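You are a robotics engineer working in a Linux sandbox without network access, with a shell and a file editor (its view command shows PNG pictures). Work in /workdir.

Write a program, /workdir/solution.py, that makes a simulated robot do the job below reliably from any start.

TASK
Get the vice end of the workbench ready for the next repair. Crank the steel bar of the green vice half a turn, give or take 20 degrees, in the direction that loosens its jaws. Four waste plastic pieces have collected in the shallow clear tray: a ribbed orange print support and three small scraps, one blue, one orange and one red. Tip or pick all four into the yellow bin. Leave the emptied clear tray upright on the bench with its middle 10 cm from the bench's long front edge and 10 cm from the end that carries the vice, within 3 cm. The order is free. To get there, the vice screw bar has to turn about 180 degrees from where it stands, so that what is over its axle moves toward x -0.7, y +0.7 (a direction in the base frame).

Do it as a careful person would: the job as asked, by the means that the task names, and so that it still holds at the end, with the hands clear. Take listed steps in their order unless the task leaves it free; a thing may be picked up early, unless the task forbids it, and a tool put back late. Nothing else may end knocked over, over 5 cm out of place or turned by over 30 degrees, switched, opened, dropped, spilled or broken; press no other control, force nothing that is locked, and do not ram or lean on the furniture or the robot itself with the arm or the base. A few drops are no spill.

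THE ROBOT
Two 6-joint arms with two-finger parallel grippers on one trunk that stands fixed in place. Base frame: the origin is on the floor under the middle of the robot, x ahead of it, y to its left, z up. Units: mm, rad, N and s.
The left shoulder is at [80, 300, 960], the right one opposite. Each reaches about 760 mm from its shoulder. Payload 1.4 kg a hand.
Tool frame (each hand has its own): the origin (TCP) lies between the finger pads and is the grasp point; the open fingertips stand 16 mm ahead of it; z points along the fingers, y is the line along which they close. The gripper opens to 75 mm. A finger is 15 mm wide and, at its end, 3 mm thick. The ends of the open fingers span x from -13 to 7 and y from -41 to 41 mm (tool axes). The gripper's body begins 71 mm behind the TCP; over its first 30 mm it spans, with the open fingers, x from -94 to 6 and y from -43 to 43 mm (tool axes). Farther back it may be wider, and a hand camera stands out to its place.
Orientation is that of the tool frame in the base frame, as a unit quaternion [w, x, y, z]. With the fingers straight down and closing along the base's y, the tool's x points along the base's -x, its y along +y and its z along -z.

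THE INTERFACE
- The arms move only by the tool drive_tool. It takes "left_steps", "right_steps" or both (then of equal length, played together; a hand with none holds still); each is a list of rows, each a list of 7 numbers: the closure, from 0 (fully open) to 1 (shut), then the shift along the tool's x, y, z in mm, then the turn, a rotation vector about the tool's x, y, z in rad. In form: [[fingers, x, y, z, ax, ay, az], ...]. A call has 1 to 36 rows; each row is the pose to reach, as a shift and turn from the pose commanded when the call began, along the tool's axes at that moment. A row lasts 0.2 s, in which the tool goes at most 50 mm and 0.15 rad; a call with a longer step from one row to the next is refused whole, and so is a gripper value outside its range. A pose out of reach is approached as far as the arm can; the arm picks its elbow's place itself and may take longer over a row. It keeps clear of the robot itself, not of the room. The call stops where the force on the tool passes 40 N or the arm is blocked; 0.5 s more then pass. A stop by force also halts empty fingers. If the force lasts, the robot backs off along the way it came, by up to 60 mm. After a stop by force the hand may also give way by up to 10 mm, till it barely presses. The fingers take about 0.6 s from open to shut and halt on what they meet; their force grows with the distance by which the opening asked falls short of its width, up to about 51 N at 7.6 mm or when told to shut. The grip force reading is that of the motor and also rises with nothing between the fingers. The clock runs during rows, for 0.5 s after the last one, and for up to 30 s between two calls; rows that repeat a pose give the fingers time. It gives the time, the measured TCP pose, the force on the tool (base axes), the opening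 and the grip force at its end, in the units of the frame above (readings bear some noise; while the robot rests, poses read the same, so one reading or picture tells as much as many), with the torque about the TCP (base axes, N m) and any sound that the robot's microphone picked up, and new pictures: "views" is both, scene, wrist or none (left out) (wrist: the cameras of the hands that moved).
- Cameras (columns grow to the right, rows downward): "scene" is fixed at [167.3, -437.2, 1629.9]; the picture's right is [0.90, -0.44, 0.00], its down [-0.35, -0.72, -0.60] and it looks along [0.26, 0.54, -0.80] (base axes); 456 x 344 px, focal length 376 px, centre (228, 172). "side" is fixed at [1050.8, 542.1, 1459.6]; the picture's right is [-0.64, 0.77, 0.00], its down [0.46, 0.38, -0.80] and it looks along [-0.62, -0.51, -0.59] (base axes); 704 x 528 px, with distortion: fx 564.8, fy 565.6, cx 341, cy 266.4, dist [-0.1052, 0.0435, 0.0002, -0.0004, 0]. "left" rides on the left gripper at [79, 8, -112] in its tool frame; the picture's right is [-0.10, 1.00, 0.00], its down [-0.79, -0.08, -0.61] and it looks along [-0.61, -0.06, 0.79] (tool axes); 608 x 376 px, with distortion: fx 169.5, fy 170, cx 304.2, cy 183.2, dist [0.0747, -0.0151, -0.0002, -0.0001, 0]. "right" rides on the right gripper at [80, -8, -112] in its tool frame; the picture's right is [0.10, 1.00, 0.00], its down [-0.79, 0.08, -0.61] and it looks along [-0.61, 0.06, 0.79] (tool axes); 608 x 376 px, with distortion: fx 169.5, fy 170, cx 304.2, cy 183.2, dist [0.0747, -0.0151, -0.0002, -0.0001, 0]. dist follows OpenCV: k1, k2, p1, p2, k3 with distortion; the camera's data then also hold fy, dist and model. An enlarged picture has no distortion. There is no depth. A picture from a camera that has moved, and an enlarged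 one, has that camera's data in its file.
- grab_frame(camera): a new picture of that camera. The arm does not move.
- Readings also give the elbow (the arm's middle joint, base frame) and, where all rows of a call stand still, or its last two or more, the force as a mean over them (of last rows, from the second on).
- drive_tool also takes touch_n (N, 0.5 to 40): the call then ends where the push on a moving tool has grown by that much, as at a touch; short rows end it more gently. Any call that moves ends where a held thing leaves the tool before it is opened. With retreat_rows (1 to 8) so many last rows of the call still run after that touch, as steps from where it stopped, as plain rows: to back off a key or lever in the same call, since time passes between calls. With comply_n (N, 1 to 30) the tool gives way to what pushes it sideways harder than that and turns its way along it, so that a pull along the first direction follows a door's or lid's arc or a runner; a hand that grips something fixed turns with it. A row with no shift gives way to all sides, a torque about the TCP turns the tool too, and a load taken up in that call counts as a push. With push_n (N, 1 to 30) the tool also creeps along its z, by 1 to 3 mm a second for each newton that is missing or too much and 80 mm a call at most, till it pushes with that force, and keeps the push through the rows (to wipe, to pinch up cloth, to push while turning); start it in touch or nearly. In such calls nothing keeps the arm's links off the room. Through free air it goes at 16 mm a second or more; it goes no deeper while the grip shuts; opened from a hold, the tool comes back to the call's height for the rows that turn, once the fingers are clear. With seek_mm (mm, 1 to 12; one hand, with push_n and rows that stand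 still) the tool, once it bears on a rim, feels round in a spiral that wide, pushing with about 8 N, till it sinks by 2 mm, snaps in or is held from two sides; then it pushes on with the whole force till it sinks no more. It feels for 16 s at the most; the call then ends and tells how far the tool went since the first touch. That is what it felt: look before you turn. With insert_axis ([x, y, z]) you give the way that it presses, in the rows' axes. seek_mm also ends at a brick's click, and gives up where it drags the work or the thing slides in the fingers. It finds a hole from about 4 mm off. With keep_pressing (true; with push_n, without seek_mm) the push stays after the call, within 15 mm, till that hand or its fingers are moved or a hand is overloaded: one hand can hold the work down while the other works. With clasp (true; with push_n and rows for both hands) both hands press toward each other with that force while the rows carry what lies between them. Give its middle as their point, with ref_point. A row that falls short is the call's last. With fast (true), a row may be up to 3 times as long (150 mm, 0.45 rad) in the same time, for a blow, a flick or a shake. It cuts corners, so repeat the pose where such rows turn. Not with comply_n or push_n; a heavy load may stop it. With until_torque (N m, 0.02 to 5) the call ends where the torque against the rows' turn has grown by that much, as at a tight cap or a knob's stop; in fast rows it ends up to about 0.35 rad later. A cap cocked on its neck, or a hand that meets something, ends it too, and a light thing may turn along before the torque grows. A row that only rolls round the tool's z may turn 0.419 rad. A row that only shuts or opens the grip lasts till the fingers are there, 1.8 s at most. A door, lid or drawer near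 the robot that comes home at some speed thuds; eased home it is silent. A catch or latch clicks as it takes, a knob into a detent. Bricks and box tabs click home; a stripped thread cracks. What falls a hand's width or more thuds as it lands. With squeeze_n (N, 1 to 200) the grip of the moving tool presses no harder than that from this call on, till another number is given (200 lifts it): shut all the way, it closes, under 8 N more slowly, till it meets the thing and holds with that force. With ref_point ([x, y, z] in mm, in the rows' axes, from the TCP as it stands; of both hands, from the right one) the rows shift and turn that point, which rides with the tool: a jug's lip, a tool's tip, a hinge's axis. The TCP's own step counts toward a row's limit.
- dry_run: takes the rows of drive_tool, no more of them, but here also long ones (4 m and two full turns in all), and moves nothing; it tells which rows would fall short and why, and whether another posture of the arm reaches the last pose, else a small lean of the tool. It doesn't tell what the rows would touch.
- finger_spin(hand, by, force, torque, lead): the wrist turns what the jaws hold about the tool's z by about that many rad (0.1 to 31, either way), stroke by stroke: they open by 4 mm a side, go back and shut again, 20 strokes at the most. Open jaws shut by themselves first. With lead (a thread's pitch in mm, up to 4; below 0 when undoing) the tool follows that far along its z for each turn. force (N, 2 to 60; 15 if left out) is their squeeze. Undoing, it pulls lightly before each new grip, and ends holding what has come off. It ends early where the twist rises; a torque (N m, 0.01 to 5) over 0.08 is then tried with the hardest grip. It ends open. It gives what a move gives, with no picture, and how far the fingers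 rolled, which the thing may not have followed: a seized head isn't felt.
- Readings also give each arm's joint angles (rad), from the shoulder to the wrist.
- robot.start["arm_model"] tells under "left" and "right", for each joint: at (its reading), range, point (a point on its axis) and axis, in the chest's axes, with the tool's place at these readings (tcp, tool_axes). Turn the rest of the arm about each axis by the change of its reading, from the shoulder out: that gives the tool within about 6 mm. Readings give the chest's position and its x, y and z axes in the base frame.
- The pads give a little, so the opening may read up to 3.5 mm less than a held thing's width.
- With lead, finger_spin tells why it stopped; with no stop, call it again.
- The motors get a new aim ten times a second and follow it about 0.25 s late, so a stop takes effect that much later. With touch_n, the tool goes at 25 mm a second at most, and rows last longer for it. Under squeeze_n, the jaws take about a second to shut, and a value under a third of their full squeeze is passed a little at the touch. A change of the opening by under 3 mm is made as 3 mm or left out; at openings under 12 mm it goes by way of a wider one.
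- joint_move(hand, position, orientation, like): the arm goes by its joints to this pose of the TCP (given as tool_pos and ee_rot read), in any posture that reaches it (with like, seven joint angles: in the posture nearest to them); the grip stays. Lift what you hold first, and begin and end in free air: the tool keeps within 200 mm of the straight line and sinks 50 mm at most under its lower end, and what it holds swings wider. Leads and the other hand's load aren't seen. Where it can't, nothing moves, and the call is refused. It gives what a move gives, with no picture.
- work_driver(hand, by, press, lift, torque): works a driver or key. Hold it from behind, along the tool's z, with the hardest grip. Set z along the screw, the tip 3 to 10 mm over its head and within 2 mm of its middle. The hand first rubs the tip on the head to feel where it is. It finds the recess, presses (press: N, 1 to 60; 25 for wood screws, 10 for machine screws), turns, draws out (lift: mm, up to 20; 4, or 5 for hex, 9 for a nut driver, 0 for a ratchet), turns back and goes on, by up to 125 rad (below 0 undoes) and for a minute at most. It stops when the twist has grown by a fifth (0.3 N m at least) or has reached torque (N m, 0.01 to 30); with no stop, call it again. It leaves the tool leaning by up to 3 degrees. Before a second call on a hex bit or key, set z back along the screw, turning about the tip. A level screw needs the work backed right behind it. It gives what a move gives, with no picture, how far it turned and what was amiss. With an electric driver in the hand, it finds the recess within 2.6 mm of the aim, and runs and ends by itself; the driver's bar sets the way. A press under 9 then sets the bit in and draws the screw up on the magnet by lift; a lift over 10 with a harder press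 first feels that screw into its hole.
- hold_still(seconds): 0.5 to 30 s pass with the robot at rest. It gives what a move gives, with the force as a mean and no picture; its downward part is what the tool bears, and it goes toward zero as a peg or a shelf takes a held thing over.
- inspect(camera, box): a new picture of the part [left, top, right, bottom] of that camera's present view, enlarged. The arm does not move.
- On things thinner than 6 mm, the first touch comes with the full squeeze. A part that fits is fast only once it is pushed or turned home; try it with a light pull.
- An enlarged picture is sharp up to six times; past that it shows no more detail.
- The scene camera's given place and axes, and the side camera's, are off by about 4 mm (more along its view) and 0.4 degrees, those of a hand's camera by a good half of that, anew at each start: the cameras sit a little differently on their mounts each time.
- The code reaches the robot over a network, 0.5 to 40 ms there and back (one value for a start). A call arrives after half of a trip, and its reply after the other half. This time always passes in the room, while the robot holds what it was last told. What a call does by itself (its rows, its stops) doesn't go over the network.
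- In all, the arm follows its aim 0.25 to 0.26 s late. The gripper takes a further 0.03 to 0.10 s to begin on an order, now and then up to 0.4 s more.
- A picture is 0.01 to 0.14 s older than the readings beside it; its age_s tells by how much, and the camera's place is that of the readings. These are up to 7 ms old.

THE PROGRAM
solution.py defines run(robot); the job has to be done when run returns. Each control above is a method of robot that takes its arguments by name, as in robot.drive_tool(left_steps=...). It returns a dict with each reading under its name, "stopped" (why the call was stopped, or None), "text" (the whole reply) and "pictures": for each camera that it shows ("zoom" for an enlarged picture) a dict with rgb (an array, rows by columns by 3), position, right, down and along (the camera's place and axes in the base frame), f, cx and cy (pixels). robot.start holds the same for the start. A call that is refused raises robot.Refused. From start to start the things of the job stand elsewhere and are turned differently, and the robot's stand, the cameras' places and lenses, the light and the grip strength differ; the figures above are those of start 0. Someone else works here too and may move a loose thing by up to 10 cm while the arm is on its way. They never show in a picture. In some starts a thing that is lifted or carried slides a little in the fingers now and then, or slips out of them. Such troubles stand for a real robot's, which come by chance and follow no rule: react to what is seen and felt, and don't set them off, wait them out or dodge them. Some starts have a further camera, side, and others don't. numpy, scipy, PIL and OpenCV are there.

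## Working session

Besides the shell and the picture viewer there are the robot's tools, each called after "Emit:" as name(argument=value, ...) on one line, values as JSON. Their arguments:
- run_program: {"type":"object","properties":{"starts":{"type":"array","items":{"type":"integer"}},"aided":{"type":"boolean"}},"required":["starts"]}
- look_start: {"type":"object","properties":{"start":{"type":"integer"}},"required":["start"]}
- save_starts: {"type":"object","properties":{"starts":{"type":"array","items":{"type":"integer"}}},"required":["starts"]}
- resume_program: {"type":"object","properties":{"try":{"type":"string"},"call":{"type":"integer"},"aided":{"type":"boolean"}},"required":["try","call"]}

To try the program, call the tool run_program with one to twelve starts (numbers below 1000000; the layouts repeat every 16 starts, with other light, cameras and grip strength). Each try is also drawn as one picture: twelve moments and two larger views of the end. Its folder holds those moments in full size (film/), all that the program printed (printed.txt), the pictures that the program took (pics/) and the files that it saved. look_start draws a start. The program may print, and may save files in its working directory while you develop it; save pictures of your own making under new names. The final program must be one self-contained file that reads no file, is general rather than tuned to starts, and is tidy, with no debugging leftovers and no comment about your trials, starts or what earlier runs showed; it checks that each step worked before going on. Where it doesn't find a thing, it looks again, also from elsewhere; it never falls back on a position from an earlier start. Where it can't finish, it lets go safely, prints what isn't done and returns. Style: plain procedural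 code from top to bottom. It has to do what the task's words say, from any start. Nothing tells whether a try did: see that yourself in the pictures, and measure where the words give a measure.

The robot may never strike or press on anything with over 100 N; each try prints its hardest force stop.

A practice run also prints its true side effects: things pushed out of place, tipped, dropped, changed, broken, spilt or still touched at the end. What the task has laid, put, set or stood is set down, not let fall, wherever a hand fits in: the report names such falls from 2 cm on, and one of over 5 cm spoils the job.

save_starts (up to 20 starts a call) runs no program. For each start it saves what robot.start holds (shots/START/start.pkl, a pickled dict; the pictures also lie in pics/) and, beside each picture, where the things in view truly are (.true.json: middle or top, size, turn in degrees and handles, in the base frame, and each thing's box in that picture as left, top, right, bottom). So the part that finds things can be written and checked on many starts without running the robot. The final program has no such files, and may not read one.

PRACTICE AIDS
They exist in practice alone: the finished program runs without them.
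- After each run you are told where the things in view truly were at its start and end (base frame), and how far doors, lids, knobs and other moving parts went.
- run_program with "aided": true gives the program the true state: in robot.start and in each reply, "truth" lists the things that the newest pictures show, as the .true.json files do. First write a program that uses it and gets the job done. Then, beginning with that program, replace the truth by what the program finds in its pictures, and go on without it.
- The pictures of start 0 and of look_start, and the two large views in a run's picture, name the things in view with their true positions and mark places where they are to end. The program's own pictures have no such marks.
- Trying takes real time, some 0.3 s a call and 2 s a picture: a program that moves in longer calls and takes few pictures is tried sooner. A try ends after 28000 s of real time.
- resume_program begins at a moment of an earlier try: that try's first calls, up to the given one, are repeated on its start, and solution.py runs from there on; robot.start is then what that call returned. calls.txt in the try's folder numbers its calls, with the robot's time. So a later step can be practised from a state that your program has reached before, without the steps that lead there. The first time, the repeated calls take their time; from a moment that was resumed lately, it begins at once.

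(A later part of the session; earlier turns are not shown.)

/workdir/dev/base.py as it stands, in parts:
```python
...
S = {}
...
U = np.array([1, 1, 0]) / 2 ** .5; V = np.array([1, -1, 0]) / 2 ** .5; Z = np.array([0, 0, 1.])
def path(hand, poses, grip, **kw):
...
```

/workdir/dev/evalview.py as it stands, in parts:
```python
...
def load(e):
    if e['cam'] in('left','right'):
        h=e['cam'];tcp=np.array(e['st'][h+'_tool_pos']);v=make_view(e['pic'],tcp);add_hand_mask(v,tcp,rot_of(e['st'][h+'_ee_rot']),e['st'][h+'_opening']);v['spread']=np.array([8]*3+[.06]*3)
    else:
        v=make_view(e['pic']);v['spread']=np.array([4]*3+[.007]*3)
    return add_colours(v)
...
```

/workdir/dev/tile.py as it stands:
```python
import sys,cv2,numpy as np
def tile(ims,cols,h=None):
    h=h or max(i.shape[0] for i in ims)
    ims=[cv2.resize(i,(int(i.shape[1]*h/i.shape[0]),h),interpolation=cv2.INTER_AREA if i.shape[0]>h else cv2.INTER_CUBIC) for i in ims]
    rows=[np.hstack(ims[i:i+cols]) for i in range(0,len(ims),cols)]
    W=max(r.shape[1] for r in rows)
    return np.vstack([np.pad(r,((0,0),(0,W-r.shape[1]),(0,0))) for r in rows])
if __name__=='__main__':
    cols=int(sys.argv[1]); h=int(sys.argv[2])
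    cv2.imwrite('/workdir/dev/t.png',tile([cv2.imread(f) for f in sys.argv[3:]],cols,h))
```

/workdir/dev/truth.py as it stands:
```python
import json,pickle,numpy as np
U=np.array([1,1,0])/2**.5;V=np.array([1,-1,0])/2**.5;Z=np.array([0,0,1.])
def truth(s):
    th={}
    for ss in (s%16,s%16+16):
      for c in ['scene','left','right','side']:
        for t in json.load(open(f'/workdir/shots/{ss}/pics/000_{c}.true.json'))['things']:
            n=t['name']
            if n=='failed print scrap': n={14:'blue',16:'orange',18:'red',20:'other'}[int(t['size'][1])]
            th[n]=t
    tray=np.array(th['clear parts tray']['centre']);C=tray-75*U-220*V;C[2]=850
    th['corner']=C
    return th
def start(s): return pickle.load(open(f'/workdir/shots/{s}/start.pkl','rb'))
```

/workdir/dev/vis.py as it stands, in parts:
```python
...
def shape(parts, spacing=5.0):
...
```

View /workdir/dev/t.png

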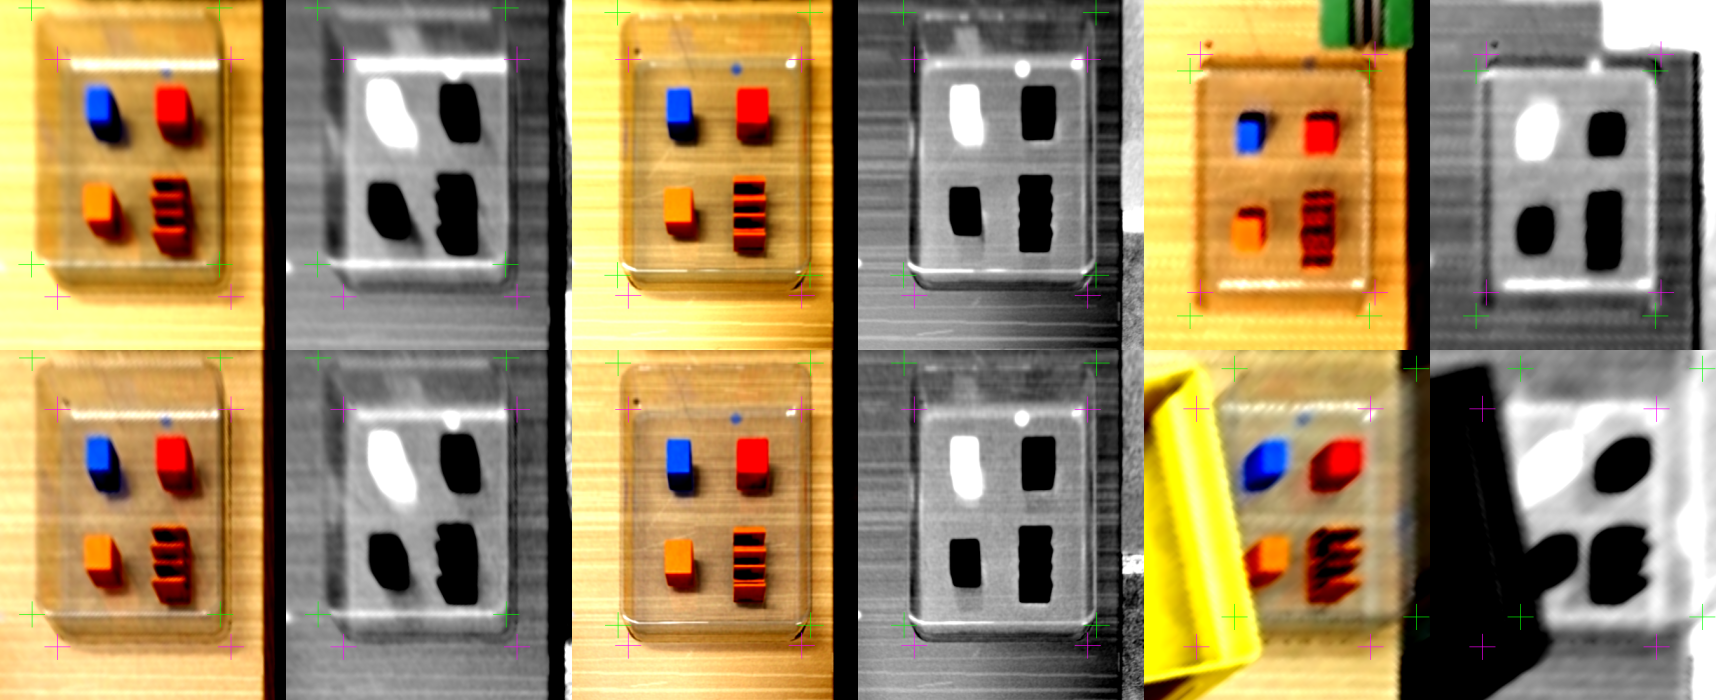

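```bash
cd /workdir; python - <<'E'
import pickle,numpy as np
st=pickle.load(open('shots/0/start.pkl','rb'))
print(st.keys());print(st['arm_model']);print(st['text'][:1500])
E
cat runs/005_start6/notes.txt 2>/dev/null | head -30; cat runs/005_start6/printed.txt | head -30; cat runs/006_start33/notes.txt
```

```text
dict_keys(['stopped', 'text', 'time', 'left_tool_pos', 'left_ee_rot', 'left_contact_force', 'left_torque', 'left_opening', 'left_gripper_force', 'left_joint angles', 'left_elbow', 'right_tool_pos', 'right_ee_rot', 'right_contact_force', 'right_torque', 'right_opening', 'right_gripper_force', 'right_joint angles', 'right_elbow', 'chest position', 'chest axes', 'pictures', 'arm_model'])
{'left': {'at': [0.00454, 0.46583, 0.0, 1.62839, 1.0383, 1.57813, -0.00419], 'range': [[-2.58309, 3.01942], [-1.53589, 2.05949], [0.0, 0.0], [0.03491, 3.05433], [-1.53589, 1.53589], [0.03491, 3.10669], [-2.05949, 2.05949]], 'point': [[60.0, 300.0, -40.9], [80.0, 299.9, 0.0], [80.0, 299.9, 0.0], [198.6, 299.3, 235.9], [440.8, 298.2, 165.4], [480.9, 298.1, 91.7], [441.7, 298.5, 56.1]], 'axis': [[0.0, 0.0, -1.0], [0.0046, 1.0, 0.0], [0.0, 0.0, 0.0], [0.0046, 1.0, 0.0], [0.0046, 1.0, 0.0], [1.0, -0.0046, 0.0091], [-0.0091, -0.0072, 0.9999]], 'slides': [False, False, False, False, False, False, False], 'tcp': [398.9, 299.8, -75.3], 'tool_axes': [[-0.9999, 0.0087, -0.0091], [0.0086, 0.9999, 0.0073], [0.0091, 0.0072, -0.9999]]}, 'right': {'at': [0.00279, 0.46722, 0.0, 1.62961, 1.04563, 1.56399, -0.00384], 'range': [[-2.58309, 3.01942], [-1.53589, 2.05949], [0.0, 0.0], [0.03491, 3.05433], [-1.53589, 1.53589], [0.03491, 3.10669], [-2.05949, 2.05949]], 'point': [[60.0, -300.0, -40.9], [80.0, -299.9, 0.0], [80.0, -299.9, 0.0], [198.9, -299.6, 235.7], [440.9, -298.9, 164.5], [480.3, -298.8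, 90.5], [440.8, -298.7, 55.2]], 'axis': [[0.0, 0.0, 1.0], [-0.0028, 1.0, 0.0], [0.0, 0.0, 0.0], [-0.0028, 1.0, 0.0], [-0.0028, 1.0, 0.0], [-1.0, -0.0028, 0.001], [-0.001, 0.0067, -1.0]], 'slides': [False, False, False, False, False, False, False], 'tcp': [396.7, -298.1, -75.7], 'tool_axes': [[-1.0, -0.0067, 0.001], [-0.0067, 1.0, 0.0067], [-0.001, 0.0067, -1.0]]}}
time: 0.0
left_tool_pos: [398.8, 299.8, 884.6]
left_ee_rot: [0.004, 0.004, 1.0, 0.004]
left_contact_force: [0.5, 0.8, -0.7]
left_torque: [-0.01, -0.03, 0.02]
left_opening: 75.0
left_gripper_force: 0.0
left_joint angles: [0.005, 0.466, 0.0, 1.628, 1.038, 1.578, -0.003]
left_elbow: [198.9, 298.9, 1196.1]
right_tool_pos: [396.7, -298.1, 884.2]
right_ee_rot: [-0.001, -0.004, 1.0, 0.004]
right_contact_force: [0.5, -0.2, 0.9]
right_torque: [0.0, -0.01, 0.02]
right_opening: 75.0
right_gripper_force: 0.0
right_joint angles: [0.003, 0.468, 0.0, 1.63, 1.045, 1.564, -0.003]
right_elbow: [199.2, -300.0, 1195.9]
chest position: [-0.1, 0.0, 960.0]
chest axes: [[1.0, 0.0, 0.0], [0.0, 1.0, 0.0], [0.0, 0.0, 1.0]]
left to [ 260  380 1000] err [ 0.9 -0.5 -3.5] [ 0.2 -0.1 -0.2] None [4.7, 0.9, 2.0] 74.9 []
right to [ 330 -330 1000] err [ 3.4  1.3 -1.8] [-0.2 -0.2 -0. ] None [3.6, -0.5, 1.2] 74.9 []
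right to [ 478. -314. 1046.] err [-3.9 -1.2  3. ] [-0.2  0.  -0.2] None [-4.7, 1.4, -2.0] 74.9 []
right to [ 478. -314. 1046.] err [-1.8 -0.5 -0.3] [-0.   0.4  0. ] None [-3.7, 1.3, -1.8] 74.9 []
right to [ 463. -329.  966.] err [ 4.  -1.  -4.5] [0.1 0.5 0.4] None [4.5, -1.5, 1.4] 74.9 []
right to [ 463. -329.  966.] err [0.  1.1 0.6] [ 0.3 -0.1 -0.2] None [3.2, -2.4, 2.4] 74.9 []
right to [ 424. -290.  916.] err [ 1.  -0.1  5.3] [-0.6 -1.2 -0.1] None [0.3, -0.8, 1.8] 74.9 []
right to [ 424. -290.  916.] err [-0.4  0.3 -0.9] [ 0.3 -0.  -0.2] None [0.2, 0.8, 1.8] 74.9 []
right to [ 430. -281.  910.] err [ 0.4 -0.3 -0.4] [-0.3 -0.1  0.4] None [0.2, 1.3, -0.5] 74.9 []
right to [ 430. -281.  910.] err [-0.6  1.1  0.1] [ 0.5  0.2 -0. ] None [-0.1, -1.1, 2.8] 74.9 []
right to [ 458. -253.  903.] err [-3.6 -0.  -1.5] [0.2 0.6 0.3] None [-2.9, -1.0, 2.3] 74.9 []
right to [ 458. -253.  903.] err [-0.1 -1.  -0.6] [-0.  -0.2  0.1] None [-2.6, -1.2, 2.5] 74.9 []
right to [ 490. -222.  896.] err [-1.2 -0.9  0.3] [-0.1 -0.1 -0. ] None [-5.8, -1.3, 3.6] 74.9 []
right to [ 490. -222.  896.] err [0.2 1.3 0.2] [ 0.1  0.1 -0.1] None [-5.5, -0.3, 3.6] 74.9 []
right path [ 490. -221.  896.] err [ 2.9  0.  -0.3] [-1.7 -1.9  0.4] None [-2.2, -0.6, 1.5] [-0.32, -0.18, 0.03] 11.5 []
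right path [ 501. -234.  856.] err [-0.3  2.5 10.3] [ 2.4  0.5 -0.1] None [-4.2, -1.4, 4.9] [-0.01, 0.0, -0.06] 9.0 []
[35.9, 0.6] [-0.159, 0.597, 0.0, 2.368, -1.115, 0.763, 0.62]
right path [ 530. -262.  839.] err [-5.8  2.8  6.8] [ 0.8 -1.7  1.9] None [-12.2, 0.2, 7.0] [0.4, -0.52, -0.18] 9.6 []
[83.4, 1.4] [-0.169, 0.648, 0.0, 2.332, -1.136, 0.724, -0.213]
right path [ 558. -291.  856.] err [-5.   4.8 -1.2] [1.2 1.  2.7] None [-16.3, -2.7, 9.5] [0.17, 0.15, 0.19] 9.3 []
[125.7, 2.1] [-0.182, 0.651, 0.0, 2.271, -1.023, 0.7, -1.012]
right path [ 570. -302.  896.] err [ 5.9  0.9 -3.3] [ 0.   0.1 -1.1] None [-7.6, -0.3, 4.8] [0.47, 0.73, -0.06] 8.3 []
[170.9, 2.8] [-0.175, 0.634, 0.0, 2.26, -1.023, 0.777, -1.787]
right path [ 576. -302.  893.] err [  2.2 -10.9 -11.8] [-2.3  1.7 -3.9] None [-2.4, 0.7, 2.1] [0.07, -0.02, 0.02] 74.9 []
right to [ 511. -362.  910.] err [ 1.8 -0.8 -5.9] [-0.5  0.7 -0.5] None [3.3, -0.5, -3.6] 74.9 []
left to [260 330 960] err [-1.5 -0.3 -2.7] [0.1 0.8 0. ] None [-1.0, -1.1, -1.0] 0.0 []
left to [ 223  463 1000] err [-0.6  0.4  1.2] [ 0.1 -0.5  0.1] None [-1.4, -2.0, -2.4] 0.0 []
right to [ 290 -340  960] err [ 2.5  1.2 -0.7] [-0.1 -0.2 -0. ] None [2.3, 0.6, 1.2] 0.0 []
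right to [ 223 -463 1000] err [-3.5 -0.6 -0.5] [ 0.   0.4 -0.1] None [-2.0, 2.2, -1.5] 0.0 []
left to [ 280  300 1060] err [-0.8 -0.6 -1.5] [-0.6  0.7 -0.5] None [-0.1, 0.8, -2.5] 0.0 []
left to [ 240.  204. 1110.] err [2.2 0.4 0.8] [-0.1 -1.  -0. ] None [-0.7, 2.1, -2.8] 0.0 []
left to [ 400.  130. 1020.] err [-4.9  3.4 -0.1] [0.5 0.4 0.7] None [-4.0, 0.9, -1.4] 38.0 []
left to [ 451.  334. 1062.] err [ 5.  -3.3  1.4] [-0.2 -0.9 -0.7] None [-4.5, -1.2, -2.7] 15.0 []
left to [ 280  300 1060] err [4.  1.  2.9] [-0.1 -0.   0.3] None [1.8, 1.6, 2.3] 0.0 []
right to [ 300 -360 1030] err [-1.9 -0.9 -1.7] [ 0.4  1.1 -0.3] None [-0.2, -1.1, -1.3] 44.8 []
right to [ 428. -223. 1006.] err [ 1.7 -0.1  7.4] [-0.  -1.1 -0.2] None [2.5, 0.3, 3.6] 44.8 []
right to [ 428. -223. 1006.] err [0.9 0.8 1.5] [-0.2 -0.4 -0. ] None [-0.1, -1.3, 1.1] 44.8 []
right to [ 385. -181.  912.] err [-0.6 -0.6 -2.3] [-0.1 -0.1  0.6] None [0.5, 0.5, 3.6] 44.8 []
right to [ 385. -181.  912.] err [ 0.2 -0.4 -2.3] [-0.   0.3  0.2] None [1.7, -0.8, -2.1] 44.8 []
right to [ 417. -149.  903.] err [-2.6  0.9  1.4] [-0.1 -0.1 -0.3] None [-2.4, -1.1, 2.6] 44.8 []
right to [ 417. -149.  903.] err [0.6 1.  0. ] [0.2 0.  0.2] None [-2.0, 0.3, 1.2] 44.8 []
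```

```bash
cd /workdir; cat > dev/main.py <<'E'
"""Empty the clear tray into the yellow bin, park the tray and crank the vice open by half a turn.

Every position comes from the cameras: outlines of simple solid models are fitted to the pictures. The same fit
tells how far each hand truly lies from its reading, and all moves are corrected by that.
A pose of a thing is [x, y, z, yaw] in the base frame; lengths are in mm.
"""
import cv2
import numpy as np
from scipy.ndimage import map_coordinates
from scipy.spatial import ConvexHull
from scipy.spatial.transform import Rotation

UP = np.array([0.0, 0.0, 1.0])
WASTE = ('orange', 'orange', 'blue', 'red')
TRAY_GOAL = np.array([100.0, -100.0, 0.0])      # bench frame: x along the front edge, -y along the vice end
TRAY_FLOOR = 4.0
HUB = np.array([-65.0, 0.0, 46.0])              # vice frame: the screw points along x, into the bench
CRANK_RADIUS = 60.0
CARRY_HEIGHT = 178.0                            # over the bench, clear of bin and vice
FULL_OPENING = 75.0
PINCH = np.array([-3.0, 0.0, 10.0])             # tool frame: where the fingertips hold a low thing
WRIST_BOX = [114, 0, 494, 235]                  # the part of a wrist picture that the hand leaves free
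LOOKOUTS = (([260, 190, 1110], 0, 28), ([320, 80, 1110], -15, 34), ([300, 320, 1110], 5, 32), ([230, 200, 1170], -10, 40))


class Trouble(Exception):
    """A step could not be carried out."""


# ---------------------------------------------------------------- geometry

def unit(vector):
    return vector / np.linalg.norm(vector, axis=-1, keepdims=True)


def spin(rotvec):
    return cv2.Rodrigues(np.asarray(rotvec, float))[0]


def turn_between(first, second):
    return Rotation.from_matrix(second @ first.T).as_rotvec()


def aim(yaw, pitch, roll=0.0):
    """Tool axes for fingers that lean from straight down toward the heading yaw by pitch (all in degrees)."""
    yaw, pitch, roll = np.radians([yaw, pitch, roll])
    return spin(UP * yaw) @ spin([0, np.pi - pitch, 0]) @ spin(UP * roll)


def to_base(pose, points):
    return np.asarray(points, float) @ spin(UP * pose[3]).T + pose[:3]


def to_local(pose, points):
    return (np.asarray(points, float) - pose[:3]) @ spin(UP * pose[3])


def grid(span, pitch):
    steps = pitch * np.arange(-(span // pitch), span // pitch + 1)
    return np.array([(x, y, 0) for x in steps for y in steps], float)


# ---------------------------------------------------------------- solid models

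def block(x0, x1, y0, y1, z0, z1, cut=0.0):
    ring = [(x0 + cut, y0), (x1 - cut, y0), (x1, y0 + cut), (x1, y1 - cut),
            (x1 - cut, y1), (x0 + cut, y1), (x0, y1 - cut), (x0, y0 + cut)]
    return np.array([(x, y, z) for x, y in ring for z in (z0, z1)], float)


def slab(profile, half_width):
    return np.array([(x, y, z) for x, z in profile for y in (-half_width, half_width)], float)


def solid(parts, spacing=5.0):
    """A union of convex parts: the planes of each, and points along all edges with the two faces that meet there."""
    planes, points, along, faces = [], [], [], []
    for corners in parts:
        hull = ConvexHull(corners)
        planes.append(np.unique(hull.equations.round(5), axis=0))
        for i, neighbours in enumerate(hull.neighbors):
            for k, j in enumerate(neighbours):
                if i < j and hull.equations[i, :3] @ hull.equations[j, :3] < 0.999:
                    a, b = corners[np.delete(hull.simplices[i], k)]
                    count = max(1, round(np.linalg.norm(b - a) / spacing))
                    points += [a + (b - a) * (n + 0.5) / count for n in range(count)]
                    along += [b - a] * count
                    faces += [hull.equations[[i, j]]] * count
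    return {'planes': planes, 'points': np.array(points), 'along': np.array(along), 'faces': np.array(faces)}


def hand_parts(opening):
    parts = [block(-96, 8, -45, 45, -104, -68), block(-78, -10, -34, 34, -200, -100, 18)]
    sections = ((17, -11, 5, 3), (-25, -24, 8, 14), (-68, -70, 8, 36))
    for side in (-1, 1):
        for pair in (sections[:2], sections[1:]):
            parts.append(np.array([(x, side * (opening / 2 + y), z) for z, x0, x1, thick in pair
                                   for x in (x0, x1) for y in (0, thick)], float))
    return parts


def hand_solid(opening):
    camera_parts = [block(64, 98, -24, 24, -134, -98), block(-12, 66, -14, 14, -126, -106)]
    return solid(hand_parts(opening) + camera_parts, 9.0)


SOLIDS = {
    'bench': solid([block(0, 1400, -580, 0, -0.2, 0)], 8.0),
    'vice': solid([block(1, 129, -84.5, 84.5, 0, 13, 13), block(20, 122, -39, 39, 5, 68.5), block(-17.5, 34, -71, 71, 97, 124),
                   slab([(20, 50), (65.5, 68.5), (44, 124), (20, 124)], 39),
                   slab([(-48.5, 30), (-1.5, 30), (-1.5, 125.5), (-24.5, 125.5), (-48.5, 64)], 35.7)]),
    'bin': solid([block(-71, 71, -114, 114, 0, 4), block(-71, 71, -114, -110, 0, 70), block(-72, 72, 110, 114, 0, 125),
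                  block(-72, -68, -115, 114, 0, 125), block(68, 72, -115, 114, 0, 125)]),
    'tray': solid([block(-75, 75, -55, -52, 0, 24), block(-75, 75, 52, 55, 0, 24),
                   block(-75, -72, -55, 55, 0, 24), block(72, 75, -55, 55, 0, 24)]),
}


def distance_to(form, points):
    return np.min([(points @ planes[:, :3].T + planes[:, 3]).max(-1) for planes in form['planes']], axis=0)


def first_hit(form, eye, rays):
    nearest = np.full(len(rays), np.inf)
    for planes in form['planes']:
        rate = rays @ planes[:, :3].T + 1e-12
        when = -(planes[:, :3] @ eye + planes[:, 3]) / rate
        enter = np.where(rate < 0, when, 0.0).max(1)
        leave = np.where(rate > 0, when, np.inf).min(1)
        nearest = np.where(enter < leave, np.minimum(nearest, enter), nearest)
    return nearest


def tray_outline(eye):
    """The clear tray shows as the part of its floor seen through its opening: near sides at the rim, far ones low."""
    points, outward = [], []
    for normal in np.array([[1, 0, 0], [-1, 0, 0], [0, 1, 0], [0, -1, 0]], float):
        half, length = (75, 55) if normal[0] else (55, 75)
        middle = normal * half + UP * 24 if eye @ normal > half else normal * (half - 2) + UP * 2
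        for offset in np.arange(-0.65 * length, 0.65 * length, 4.0):
            points.append(middle + offset * np.cross(UP, normal))
            outward.append(normal)
    return np.array(points), np.array(outward)


def outline(name, eye):
    """Points of a thing's outline as seen from eye, and the outward direction at each (in the thing's frame)."""
    if name == 'tray':
        return tray_outline(eye)
    form = SOLIDS[name]
    facing = form['faces'] @ np.append(eye, 1.0) > 0
    rim = facing[:, 0] != facing[:, 1]
    points = form['points'][rim]
    outward = unit(np.cross(form['along'][rim], points - eye))
    outward *= np.sign((outward * form['faces'][rim, :, :3].sum(1)).sum(1))[:, None]
    keep = np.isinf(first_hit(form, eye, points + outward - eye))
    if name == 'bench':
        keep &= (points[:, 0] < 650) & (points[:, 1] > -560)
    return points[keep], outward[keep]


# ---------------------------------------------------------------- pictures

def ramp(value, low, high):
    return np.clip((value - low) / (high - low), 0.0, 1.0)


def colour_maps(rgb, valid):
    """How much each pixel looks like each thing, judged against the colour of the bench top."""
    red, green, blue = rgb.transpose(2, 0, 1)
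    grey = (red + green + blue) / 3
    warm, sunny = (red - green) / (grey + 12), (green - blue) / (grey + 12)
    wood = valid & (grey > 70) & (warm > 0.03) & (warm < 0.3) & (sunny > 0.08) & (sunny < np.minimum(0.42, 0.17 + 1.6 * warm))
    wood_warm, wood_sunny = 0.14, 0.23
    if wood.sum() > 1000:
        wood &= grey >= np.median(grey[wood])
        wood_warm, wood_sunny = np.median(warm[wood]), np.median(sunny[wood])
    warm = warm - wood_warm
    amber = sunny - 0.2 * warm
    sunny = sunny - wood_sunny
    maps = {'bench': grey / 70,
            'bin': np.minimum(ramp(sunny - 0.7 * warm, 0.07, 0.2), ramp(warm, -0.24, -0.16)),
            'vice': np.minimum(ramp(-warm, 0.2, 0.34), ramp(sunny, -0.26, -0.16)),
            'tray': np.where((abs(sunny + warm) < 0.22) & (grey > 35), -11 * (sunny + warm), np.nan),
            'orange': np.minimum(ramp(warm, 0.15, 0.35), ramp(amber, -0.03, 0.07)) * ramp(warm - 0.5 * sunny, 0.05, 0.2),
            'red': np.minimum(ramp(warm, 0.25, 0.55), ramp(amber, 0.07, -0.03)),
            'blue': ramp(-sunny - warm, 0.6, 1.0),
            'vivid': np.hypot(warm, sunny)}
    return {name: np.where(valid, image, np.nan).astype(np.float32) for name, image in maps.items()}


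def make_view(picture, hand=None):
    """A picture with its camera. hand is (position, axes, opening) as read, for a camera that rides on a hand."""
    rgb = np.ascontiguousarray(picture['rgb'], np.uint8)
    lens = np.array([[picture['f'], 0, picture['cx'] - 0.5], [0, picture.get('fy', picture['f']), picture['cy'] - 0.5], [0, 0, 1]])
    hidden = np.zeros(rgb.shape[:2], np.uint8)
    if picture.get('dist') is not None:
        hidden = 1 - cv2.undistort(1 - hidden, lens, np.array(picture['dist'], float))
        rgb = cv2.undistort(rgb, lens, np.array(picture['dist'], float))
    eye = np.array(picture['position'], float)
    view = {'rgb': cv2.GaussianBlur(rgb.astype(np.float32), (0, 0), 0.7), 'lens': lens, 'eye': eye, 'pivot': eye,
            'axes': np.array([picture['right'], picture['down'], picture['along']], float),
            'error': np.zeros(6), 'spread': np.repeat([3.0, 0.005], 3)}
    if hand is not None:
        position, axes, opening = hand
        for corners in hand_parts(opening):
            pixels = np.clip(project(view, position + corners @ axes.T), -9000, 9000).astype(np.int32)
            cv2.fillConvexPoly(hidden, cv2.convexHull(pixels), 1)
        hidden = cv2.dilate(hidden, np.ones((7, 7), np.uint8))
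        view.update(pivot=position, spread=np.repeat([6.0, 0.05], 3))
    view.update(colour_maps(view['rgb'], hidden == 0))
    return view


def camera(view, error=None):
    """The camera's true place and axes, given its error: a shift and a turn about the pivot."""
    error = view['error'] if error is None else error
    turn = spin(error[3:])
    return view['pivot'] + error[:3] + turn @ (view['eye'] - view['pivot']), view['axes'] @ turn.T


def project(view, points, error=None):
    eye, axes = camera(view, error)
    seen = (points - eye) @ axes.T @ view['lens'].T
    return seen[..., :2] / np.maximum(seen[..., 2:], 1e-3)


def on_level(view, pixels, height):
    eye, axes = camera(view)
    rays = np.insert(np.asarray(pixels, float), 2, 1.0, axis=-1) @ np.linalg.inv(view['lens']).T @ axes
    return eye + rays * (height - eye[2]) / np.minimum(rays[..., 2:], -1e-3)


def sample(image, pixels):
    return map_coordinates(image, [pixels[..., 1], pixels[..., 0]], order=1, cval=np.nan)


def blobs(view, name, least):
    """The outlines of the patches of one colour, largest first."""
    mask = cv2.morphologyEx((view[name] > 0.5).astype(np.uint8), cv2.MORPH_OPEN, np.ones((3, 3), np.uint8))
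    mask = cv2.morphologyEx(mask, cv2.MORPH_CLOSE, np.ones((5, 5), np.uint8))
    contours = cv2.findContours(mask, cv2.RETR_EXTERNAL, cv2.CHAIN_APPROX_NONE)[0]
    return [c[:, 0] for c in sorted(contours, key=cv2.contourArea, reverse=True) if cv2.contourArea(c) > least]


# ---------------------------------------------------------------- fitting the models to pictures

def seen_outline(view, name, poses):
    """The part of a thing's outline that lies before the camera and is not mixed up with the bin or the vice."""
    eye, axes = camera(view)
    points, outward = outline(name, to_local(poses[name], eye))
    keep = (to_base(poses[name], points) - eye) @ axes[2] > 30
    for other in {'bin', 'vice'} & set(poses) - {name}:
        start = to_local(poses[other], eye)
        for shift in (-4, 4):
            rays = to_local(poses[other], to_base(poses[name], points + shift * outward)) - start
            keep &= first_hit(SOLIDS[other], start, rays) > (9.0 if name == 'bench' else 1.0)
    return points[keep], outward[keep]


def edge_steps(view, name, inner, outer, error=None):
    step = sample(view[name], project(view, inner, error)) - sample(view[name], project(view, outer, error))
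    return np.clip(step / 0.6, -0.5, 1.0)


def search(view, name, centre, shifts, yaws, gap):
    """The best score (1 for a full outline) and pose of a thing among the given shifts from centre and yaws."""
    best = (-1.0, None)
    for yaw in yaws:
        pose = np.append(centre, yaw)
        points, outward = (a[::2] for a in outline(name, to_local(pose, camera(view)[0])))
        steps = edge_steps(view, name, *(to_base(pose, points + side * gap * outward) + shifts[:, None] for side in (-1, 1)))
        scores = np.nansum(steps, 1) / np.maximum(np.isfinite(steps).sum(1), 0.7 * len(points))
        if scores.max() > best[0]:
            best = (scores.max(), np.append(centre + shifts[scores.argmax()], yaw))
    return best


def align_view(view, poses, span):
    """Turn the camera in coarse steps till the outlines of the known things lie on the picture."""
    eye, axes = camera(view)
    bands = []
    for name in {'bench', 'bin', 'vice'} & set(poses):
        points, outward = (a[::3] for a in seen_outline(view, name, poses))
        gap = 0.02 * np.linalg.norm(to_base(poses[name], points) - eye, axis=1)[:, None] * outward
        bands.append((name, to_base(poses[name], points - gap), to_base(poses[name], points + gap)))
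    steps = np.arange(-span, span + 0.01, 0.025)
    errors = [view['error'] + np.append(np.zeros(3), axes.T @ (a, b, c)) for a in steps for b in steps for c in steps[::2]]
    view['error'] = max(errors, key=lambda error: sum(np.nansum(edge_steps(view, *band, error)) for band in bands)
                        - 60 * np.linalg.norm(error - view['error']))


def match_outline(view, name, poses, reach):
    """For points of a thing's outline, the nearest edge in the picture within reach, and how many were in sight."""
    points, outward = seen_outline(view, name, poses)
    pixels = project(view, to_base(poses[name], points))
    normals = project(view, to_base(poses[name], points + outward)) - pixels
    scale = np.linalg.norm(normals, axis=1, keepdims=True)
    normals /= scale
    offsets = np.arange(-18, 19) * np.maximum(reach * scale, 2.5) / 12
    profiles = sample(view[name], pixels[:, None] + offsets[..., None] * normals[:, None])
    kernel = np.array([0.5, 0.7, 0.9, 1, 1, 1, 0, -1, -1, -1, -0.9, -0.7, -0.5]) / 5.1
    steps = np.nan_to_num(np.lib.stride_tricks.sliding_window_view(profiles, 13, axis=1) @ kernel, nan=-1.0)
    best = (steps * (1 - 0.3 * np.linspace(-1, 1, 25) ** 2)).argmax(1)
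    rows = np.arange(len(best))
    in_sight = np.isfinite(profiles[:, 9:-9]).all(1)
    good = in_sight & (steps[rows, best] > 0.25) & (best > 0) & (best < 24)
    found = pixels + offsets[rows, best + 6, None] * normals
    if name != 'tray':
        fine = np.arange(-2.5, 2.6, 0.25)
        line = found[:, None] + fine[:, None] * normals[:, None]
        colours = np.stack([sample(channel, line) for channel in view['rgb'].transpose(2, 0, 1)], -1)
        change = np.nan_to_num(np.linalg.norm(colours[:, 4:] - colours[:, :-4], axis=2))
        found += fine[2:-2][change.argmax(1), None] * normals
    return points[good], found[good], (normals / np.maximum(scale, 1.0))[good], in_sight.sum()


def fit(views, poses, spreads, reaches, level_spread=0.0):
    """Refine the cameras' errors and the poses of the things in spreads (how far each may move and turn) together.

    Returns the poses and, for each thing, the share of its outline in the first view that lies on an edge.
    """
    names = list(spreads)
    start = np.concatenate([poses[n] for n in names] + [view['error'] for view in views])
    scales = np.concatenate([[s, s, 0, t] for s, t in spreads.values()] + [view['spread'] for view in views])
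    level = np.zeros(len(start))
    level[2:4 * len(names):4] = level_spread
    basis = np.vstack([np.diag(scales), level])
    basis = basis[basis.any(1)]

    def unpack(x):
        values = start + x @ basis
        return dict(zip(names, values[:4 * len(names)].reshape(-1, 4))), values[4 * len(names):].reshape(-1, 6)

    def misfits(x):
        placed, errors = unpack(x)
        return [((project(views[i], to_base(placed[name], points), errors[i]) - found) * normals).sum(1)
                for i, name, (points, found, normals, _) in matches]

    x = np.zeros(len(basis))
    for reach in reaches:
        matches = [(i, name, match_outline(view, name, poses, reach)) for i, view in enumerate(views) for name in names]
        for _ in range(4):
            misfit = np.concatenate(misfits(x))
            slopes = np.array([100 * (np.concatenate(misfits(x + 0.01 * e)) - misfit) for e in np.eye(len(x))])
            weighted = slopes * 0.1 / (1 + (misfit / max(1.0, reach / 4)) ** 2)
            x -= np.linalg.solve(weighted @ slopes.T + np.eye(len(x)), weighted @ misfit + x)
        placed, errors = unpack(x)
        poses = {**poses, **placed}
        for view, error in zip(views, errors):
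            view['error'] = error
    return poses, {name: (abs(misfit) < 2.0).sum() / max(match[3], 40)
                   for (i, name, match), misfit in zip(matches, misfits(x)) if i == 0}


def find_anew(view, name, level):
    """The score and pose of the bin or the vice, wherever it is in the picture."""
    yaws = np.radians(range(0, 360, 10))
    found = [search(view, name, on_level(view, blob.mean(0), level + 60) - 60 * UP, grid(80, 8), yaws, 7)
             for blob in blobs(view, name, 300)[:2]]
    return max(found, key=lambda result: result[0], default=(-1.0, None))


def find_bench(view, vice):
    """The vice stands on the bench's end: slide a corner along that end till the front edge fits too."""
    along = np.array([[x, y, 0] for x in range(-24, 25, 8) for y in range(150, 700, 8)]) @ spin(UP * vice[3]).T
    return search(view, 'bench', vice[:3], along, vice[3] + np.radians([-6, -3, 0, 3, 6]), 7)[1]


def find_tray(view, poses, centre, span):
    shifts = grid(span, 6)
    spots = to_local(poses['bench'], centre + shifts)
    shifts = shifts[(spots[:, 0] > 25) & (spots[:, 1] < -25)]
    return search(view, 'tray', centre, shifts, np.radians(range(0, 180, 6)), 5)


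def find_pieces(view, poses):
    """The small orange, red and blue things that lie on the bench or in the tray, with their footprints."""
    pieces = []
    for colour in sorted(set(WASTE)):
        for blob in blobs(view, colour, 25):
            hull = cv2.convexHull(blob)[:, 0]
            in_tray = 'tray' in poses and (abs(to_local(poses['tray'], on_level(view, hull.mean(0), poses['bench'][2] + 10))[:2])
                                           < (75, 55)).all()
            floor = poses['bench'][2] + TRAY_FLOOR * in_tray
            shadows = [cv2.convexHull(on_level(view, hull, floor + height)[:, :2].astype(np.float32)) for height in (0, 12)]
            area, footprint = cv2.intersectConvexConvex(*shadows)
            if area < 110:
                continue
            centre, size, angle = cv2.minAreaRect(footprint)
            pose = np.array([*centre, floor, np.radians(angle)])
            inside = cv2.fillConvexPoly(np.zeros(view[colour].shape, np.uint8), hull, 1) > 0
            whole = np.isfinite(sample(view[colour], hull + 3 * unit(hull - hull.mean(0)))).all()
            on_bench = to_local(poses['bench'], pose[:3])
            if (whole and 7 < min(size) < 42 and max(size) < 66 and np.nanmedian(view['vivid'][inside]) > 0.4
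                    and on_bench[0] > -5 and on_bench[1] < 5 and (abs(to_local(poses['bin'], pose[:3])[:2]) > (70, 112)).any()):
                pieces.append({'colour': colour, 'pose': pose, 'size': np.array(size), 'in_tray': in_tray})
    return pieces
E
cat > dev/ev.py <<'E'
import sys,glob,time;sys.path.insert(0,'dev')
from truth import *
from main import *
import main
from tile import tile
np.set_printoptions(precision=1,suppress=True,linewidth=200)
def rot_of(q): return Rotation.from_quat([q[1], q[2], q[3], q[0]]).as_matrix()
def true_poses(s):
    th=truth(s);b=th['parts bin'];t=th['clear parts tray']
    return {'bench':np.r_[th['corner'],np.pi/4],'vice':np.r_[th['corner']+420*V,np.pi/4],'bin':np.r_[b['centre'][:2],850,np.radians(b['yaw'])],'tray':np.r_[t['centre'][:2],850,np.radians(135)]}
def load(e):
    h=e['cam']
    return make_view(e['pic'],(np.array(e['st'][h+'_tool_pos']),rot_of(e['st'][h+'_ee_rot']),e['st'][h+'_opening']) if h in('left','right') else None)
def draw(v,poses,names=None,h=376,pieces=()):
    im=np.ascontiguousarray(v['rgb'][...,::-1]).astype(np.uint8);bad=np.isnan(v['bench']);im[bad]=im[bad]//2+np.uint8([60,0,0]);k=h/im.shape[0];im=cv2.resize(im,None,fx=k,fy=k)
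    for n in names or poses:
        for q in (project(v,to_base(poses[n],seen_outline(v,n,poses)[0]))+.5)*k:
            if abs(q).max()<2000:cv2.rectangle(im,q.astype(int),q.astype(int)+[0,1],(255,0,255))
    for p in pieces:
        a,b=p['size']/2;cv2.polylines(im,[((project(v,to_base(p['pose'],[[a,b,0],[-a,b,0],[-a,-b,0],[a,-b,0]]))+.5)*k).astype(np.int32)],True,(0,255,0))
    return im
def diff(p,q,per=2*np.pi):
    d=p-q;d[3]=np.degrees((d[3]+per/2)%per-per/2);return d
def deg(e):return e*[1,1,1,57.3,57.3,57.3]
E
cat > dev/t_survey.py <<'E'
import sys;sys.path.insert(0,'dev')
from ev import *
rng=np.random.default_rng(1)
for run in sorted(glob.glob('runs/006_*')):
  s=int(run.split('start')[1]);L,T=pickle.load(open(run+'/log.pkl','rb'));tp=true_poses(s)
  for rep in range(2):
    t0=time.time();v=load(L[2]);sc=load(L[0])
    if rep:v['error']=np.r_[rng.normal(0,5,3),rng.normal(0,.035,3)]
    P={};S={}
    for n in('vice','bin'):S[n],P[n]=find_anew(v,n,850)
    P,q=fit([v],P,{n:(30,.2) for n in P},(20,12,8),10)
    P['bench']=find_bench(v,P['vice'])
    P,q=fit([v],P,{n:(30,.2) for n in P},(14,8,4),10)
    d0=diff(P['bench'],tp['bench'])
    P,q=fit([v,sc],P,{n:(30,.2) for n in P},(36,24,14,8,4,3),20)
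    pcs=find_pieces(v,P)
    st,P['tray']=find_tray(v,P,to_base(P['bench'],[150,-200,0]),170)
    P,q2=fit([v],P,{'bench':(0,0),'vice':(0,0),'bin':(0,0),'tray':(10,.1)},(7,4,3))
    print(s,np.round([*S.values(),st],2)*100,d0,'|',*[diff(P[n],tp[n],np.pi if n=='tray' else 2*np.pi) for n in('bench','vice','bin','tray')],np.array(list(q2.values()))*100,len(pcs),'%.1f'%(time.time()-t0))
E
python dev/t_survey.py
```

```text
33 [53. 69. 86.] [-4.9  3.7 -3.2 -1.3] | [-0.2  3.8  0.7  0.1] [1.7 3.5 0.7 0.2] [  -1.7    3.1    0.7 -179.9] [-2.6  5.2  0.7  0. ] [ 95.5  82.6  73.8 100. ] 6 2.2
33 [ 60.  63. 100.] [-50.5 -61.1 -16.3   9.4] | [-7.1 -4.4 -3.8  0.7] [-4.5 -3.5 -3.8  2.7] [-42.2 -59.9  -3.8  87.6] [-7.6 -2.6 -3.8  0.1] [ 93.7  68.6  46.1 100. ] 6 2.0
34 [90. 95. 82.] [ 3.2 -1.8  1.5 -1.9] | [-1.3 -0.6 -2.5  0.2] [ 0.6 -0.  -2.5  0.4] [ -1.1   1.9  -2.5 179.8] [-2.5  0.6 -2.5  0.4] [92.9 79.3 91.7 97.6] 5 1.7
34 [91. 95. 82.] [ 0.8  1.4  2.9 -0.7] | [-2.7  1.1 -1.8  0.2] [-0.4  1.4 -1.8  0.5] [ -2.4   3.6  -1.8 179.8] [-3.8  2.3 -1.8  0.4] [92.9 81.9 90.3 97.6] 5 1.8
35 [89. 92. 84.] [-7.1  8.8 -4.1 -2.2] | [-2.1 -2.  -0.6 -0.1] [-2.3 -2.7 -0.6 -0.1] [-0.4 -2.4 -0.6 -0.6] [-3.5 -2.  -0.6  0.2] [80.3 79.5 83.9 97.6] 4 1.7
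35 [93. 87. 84.] [-11.2   8.5  -4.8  -2.7] | [-3.9 -1.9 -1.2 -0.2] [-4.4 -3.1 -1.2 -0.2] [-1.9 -2.8 -1.2 -0.7] [-5.5 -2.1 -1.2  0.2] [80.3 80.1 83.9 97.6] 4 1.6
36 [53. 91. 77.] [-0.3 14.1 -4.6 -0.6] | [-1.4  6.3 -2.3 -0.5] [-3.   3.7 -2.3 -0.3] [ 0.7  3.4 -2.3 -0.7] [-4.   5.1 -2.3 -0.4] [77.7 87.6 86.3 96.4] 5 1.8
36 [54. 69. 59.] [692.7 293.   -3.7 -87.6] | [656.1 322.4   0.7 -86.5] [-15.1  66.3   0.7 -89.7] [-1.1  5.5  0.7 -2. ] [463.6 237.6   0.7  56.5] [24.6 18.5 80.4 62.5] 0 1.7
39 [69. 82. 84.] [ 5.6  0.7 -3.4 -2. ] | [5.8 3.7 0.3 0.1] [7.1 3.7 0.3 0.4] [  5.6   3.5   0.3 179.7] [ 4.2  4.6  0.3 -0.2] [94.4 83.5 80.  97.6] 5 2.2
39 [75. 77. 82.] [-8.  -9.  -3.5 -1.6] | [ 1.1 -0.5  1.2  0.2] [3.  0.3 1.2 0.4] [ 1.   0.2  1.2 -0.1] [-0.2  1.1  1.2 -0. ] [94.3 83.  90.3 97.6] 5 2.2
40 [61. 76. 85.] [-0.   5.2 -2.9 -2.9] | [ 3.4  1.9  4.3 -0.5] [ 2.2 -1.6  4.3 -0.1] [  5.2   0.3   4.3 180. ] [ 1.   0.3  4.3 -0.7] [89.1 81.9 75.7 95.2] 7 2.2
40 [55. 79. 50.] [678.9 190.5  -6.2 -78.8] | [665.1 205.8   1.3 -74.9] [  6.2  53.5   1.3 -86.8] [ 9.6  5.9  1.3 -0.3] [394.   34.8   1.3  33.5] [27.5 19.8 78.1 27.5] 0 2.2
41 [69. 95. 85.] [ 0.4  3.6 -1.8 -0.5] | [-6.3 -0.8 -5.2  0.1] [-6.1  0.6 -5.2  0.1] [-7.7  0.2 -5.2  0.3] [-8.3  0.5 -5.2 -0. ] [94.  85.1 96.5 96.4] 4 2.2
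41 [94. 84. 84.] [-0.8 -4.6 -1.1 -1.9] | [-6.6 -5.  -4.9  0.2] [-6.1 -3.1 -4.9  0.2] [-8.1 -3.5 -4.9  0.4] [-8.4 -3.4 -4.9  0.1] [94.  85.6 96.5 96.4] 4 2.1
42 [53. 81. 87.] [-3.2 12.1 -3.2 -2.2] | [-2.5  6.3 -8.1  0.3] [-0.   7.3 -8.1  0.3] [-2.1  9.6 -8.1  0.2] [ 20.5 -15.5  -8.1   1. ] [94.9 82.8 83.3 86.5] 6 1.8
42 [54. 77. 47.] [719.  247.2   5.  -84.9] | [722.6 231.7  -6.4 -79.9] [ -2.3  64.   -6.4 -87.7] [-3.4  7.4 -6.4 -0.2] [379.3  41.   -6.4  33.6] [43.6 21.8 81.4 12.5] 0 1.8
44 [92. 68. 81.] [ 3.7  1.   1.4 -1.6] | [ 4.6  3.6  1.1 -0.1] [4.1 3.1 1.1 0.3] [  6.3   6.    1.1 179.6] [ 3.3  3.5  1.1 -0.3] [92.8 87.3 73.8 96.4] 4 1.9
44 [91. 91. 80.] [ 5.3  4.   3.  -2.7] | [ 5.8  5.   1.6 -0.2] [4.9 3.7 1.6 0.2] [ 7.7  6.3  1.6 -0.6] [ 4.3  4.4  1.6 -0.5] [92.8 87.3 77.  96.4] 4 1.9
46 [72. 69. 78.] [ 0.8 -2.8  2.9 -0.3] | [-1.  -6.6 -0.3  0. ] [ 0.2 -7.2 -0.3 -0.2] [ 0.1 -6.6 -0.3  0.5] [-2.5 22.1 -0.3 89.8] [95.9 88.4 94.9 61.8] 4 1.9
46 [46. 60. 67.] [ 318.2 -424.6   -3.7   74.6] | [ 364.5 -422.5   24.3   82. ] [124.9   2.8  24.3  87.2] [12.6 31.7 24.3 81.1] [ 55.6 -24.9  24.3  87.5] [13.5 30.4 22.3 61.5] 4 2.0
```

```bash
cd /workdir; cat > dev/t_pieces.py <<'E'
import sys;sys.path.insert(0,'dev')
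from ev import *
ims=[]
for run in sorted(glob.glob('runs/006_*')):
  s=int(run.split('start')[1]);L,T=pickle.load(open(run+'/log.pkl','rb'));tp=true_poses(s);th=truth(s)
  for i in(2,4):
    v=load(L[i]);align_view(v,tp,.1);P,q=fit([v],tp,{n:(0,0) for n in('bench','vice','bin')},(14,8,4,3))
    pcs=find_pieces(v,P);out=[]
    for p in pcs:
        c=min(('blue','red','orange','snapped print support'),key=lambda n:np.linalg.norm(th[n]['centre'][:2]-p['pose'][:2]))
        d=p['pose'][:2]-th[c]['centre'][:2]
        out.append('%s(%d,%d,%d|%dx%d)'%(p['colour'][0],d@U[:2],d@V[:2],(np.degrees(p['pose'][3]))%90-45,*sorted(p['size'])) if np.linalg.norm(d)<15 else 'X%s%s%s'%(p['colour'][0],to_local(tp['bench'],p['pose'][:3])[:2].astype(int),p['size'].astype(int)))
    sc,t=find_tray(v,P,to_base(P['bench'],[150,-200,0]),170)
    print(s,*out,'%.2f %.2f'%(sc,search(v,'tray',tp['tray'][:3],np.zeros((1,3)),[tp['tray'][3]],5)[0]),diff(t,tp['tray'],np.pi))
    if i==2 and s in(40,42,46):
        ims.append(draw(v,P,pieces=pcs));m=v['tray'];ims.append(cv2.cvtColor(np.nan_to_num(np.clip(m*80+100,1,255),nan=0).astype(np.uint8),cv2.COLOR_GRAY2BGR))
cv2.imwrite('dev/t.png',tile(ims,2,376))
E
python dev/t_pieces.py
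```

```text
33 b(0,0,-2|10x14) Xb[ 889 -434][31 15] o(-1,-4,1|18x35) o(-1,-1,-1|13x18) Xo[ 268 -363][22 36] r(-1,-1,-2|16x18) 0.92 0.84 [-3.1  1.2  0.  -3. ]
33 b(-1,-1,-2|12x15) o(-1,-4,0|17x36) o(-1,-2,-1|15x18) Xo[ 267 -364][26 52] r(-1,-1,1|17x18) 0.90 0.68 [-3.1  1.2  0.   3. ]
34 o(-1,-3,0|18x35) o(-2,-1,0|15x19) Xo[ 269 -365][24 38] r(0,-1,-1|14x15) 0.87 0.89 [-3.1  1.2  0.  -3. ]
34 b(-1,1,2|12x16) o(-1,0,0|18x36) o(-1,0,0|16x19) r(0,0,-1|16x17) 0.84 0.66 [2.9 1.2 0.  3. ]
35 o(0,-3,0|19x35) o(-2,-2,-2|14x17) r(-1,-1,0|17x18) 0.85 0.88 [-3.1  1.2  0.   3. ]
35 b(0,0,0|12x16) o(0,-1,0|18x36) o(-1,0,0|15x19) Xo[ 264 -362][25 43] r(0,0,0|17x18) 0.82 0.77 [ 2.9  1.2  0.  -3. ]
36 b(-1,0,0|10x16) Xb[ 887 -434][33 36] o(0,-4,1|18x36) o(-1,-1,0|15x19) r(0,-1,9|15x17) 0.77 0.66 [ 20.9 -22.8   0.    3. ]
36 b(0,0,-1|12x17) o(0,-2,-1|18x36) o(0,0,0|15x19) r(-1,0,0|16x18) 0.78 0.54 [2.9 1.2 0.  3. ]
39 b(0,0,6|9x14) o(0,-4,1|18x35) o(-2,-2,0|14x18) Xo[ 262 -364][22 31] r(-1,-1,2|17x18) 0.88 0.82 [-3.1  1.2  0.  -3. ]
39 b(0,-1,-1|12x16) o(-1,-4,0|18x37) o(-1,-3,0|15x18) Xo[ 265 -362][25 45] r(0,-2,-1|18x18) 0.80 0.48 [-3.1  1.2  0.   3. ]
40 b(0,0,0|9x14) Xb[ 889 -434][35 27] o(0,-4,0|18x36) Xo[220 -77][38 16] o(-1,-2,0|13x19) Xo[ 263 -366][29 38] r(0,-1,-2|16x18) 0.85 0.93 [-3.1  1.2  0.  -3. ]
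40 b(0,-1,0|12x17) o(0,-2,0|18x36) o(0,-1,0|15x18) Xo[ 265 -364][27 53] r(0,0,0|18x18) 0.88 0.72 [2.9 1.2 0.  3. ]
41 b(0,-1,4|9x15) o(-1,-4,1|18x35) o(-1,-2,0|14x18) r(0,-1,3|16x18) 0.82 0.83 [-3.1  1.2  0.  -3. ]
41 b(0,-1,0|12x17) o(0,-2,0|17x36) o(0,-1,0|15x17) r(0,0,0|17x18) 0.83 0.63 [-3.1 -4.8  0.   3. ]
42 b(0,-1,0|10x16) Xb[ 880 -430][35 25] Xb[ 231 -725][21  9] o(0,-3,0|18x35) o(-1,-1,0|14x18) r(0,-1,1|16x17) 0.84 0.81 [-3.1  1.2  0.  -3. ]
42 b(0,-3,0|13x16) o(0,-4,0|18x36) o(-1,-4,0|15x18) r(0,-2,0|17x18) 0.87 0.44 [-3.1  1.2  0.   3. ]
44 b(0,0,0|9x14) o(0,-3,0|18x35) o(-1,-1,0|14x18) r(0,0,-4|14x17) 0.80 0.86 [-3.1  1.2  0.  -3. ]
44 b(0,0,0|12x15) o(0,0,-1|18x37) o(0,0,1|16x18) r(0,0,0|17x17) 0.90 0.52 [2.9 1.2 0.  3. ]
46 b(0,0,-2|9x14) o(0,-3,0|18x34) o(-2,-1,-2|13x17) r(0,0,4|15x17) 0.79 0.73 [-3.1 31.2  0.  87. ]
46 b(0,1,0|12x17) o(0,0,0|18x36) o(0,0,0|15x18) r(0,1,1|16x17) 0.85 0.92 [2.9 1.2 0.  3. ]
```

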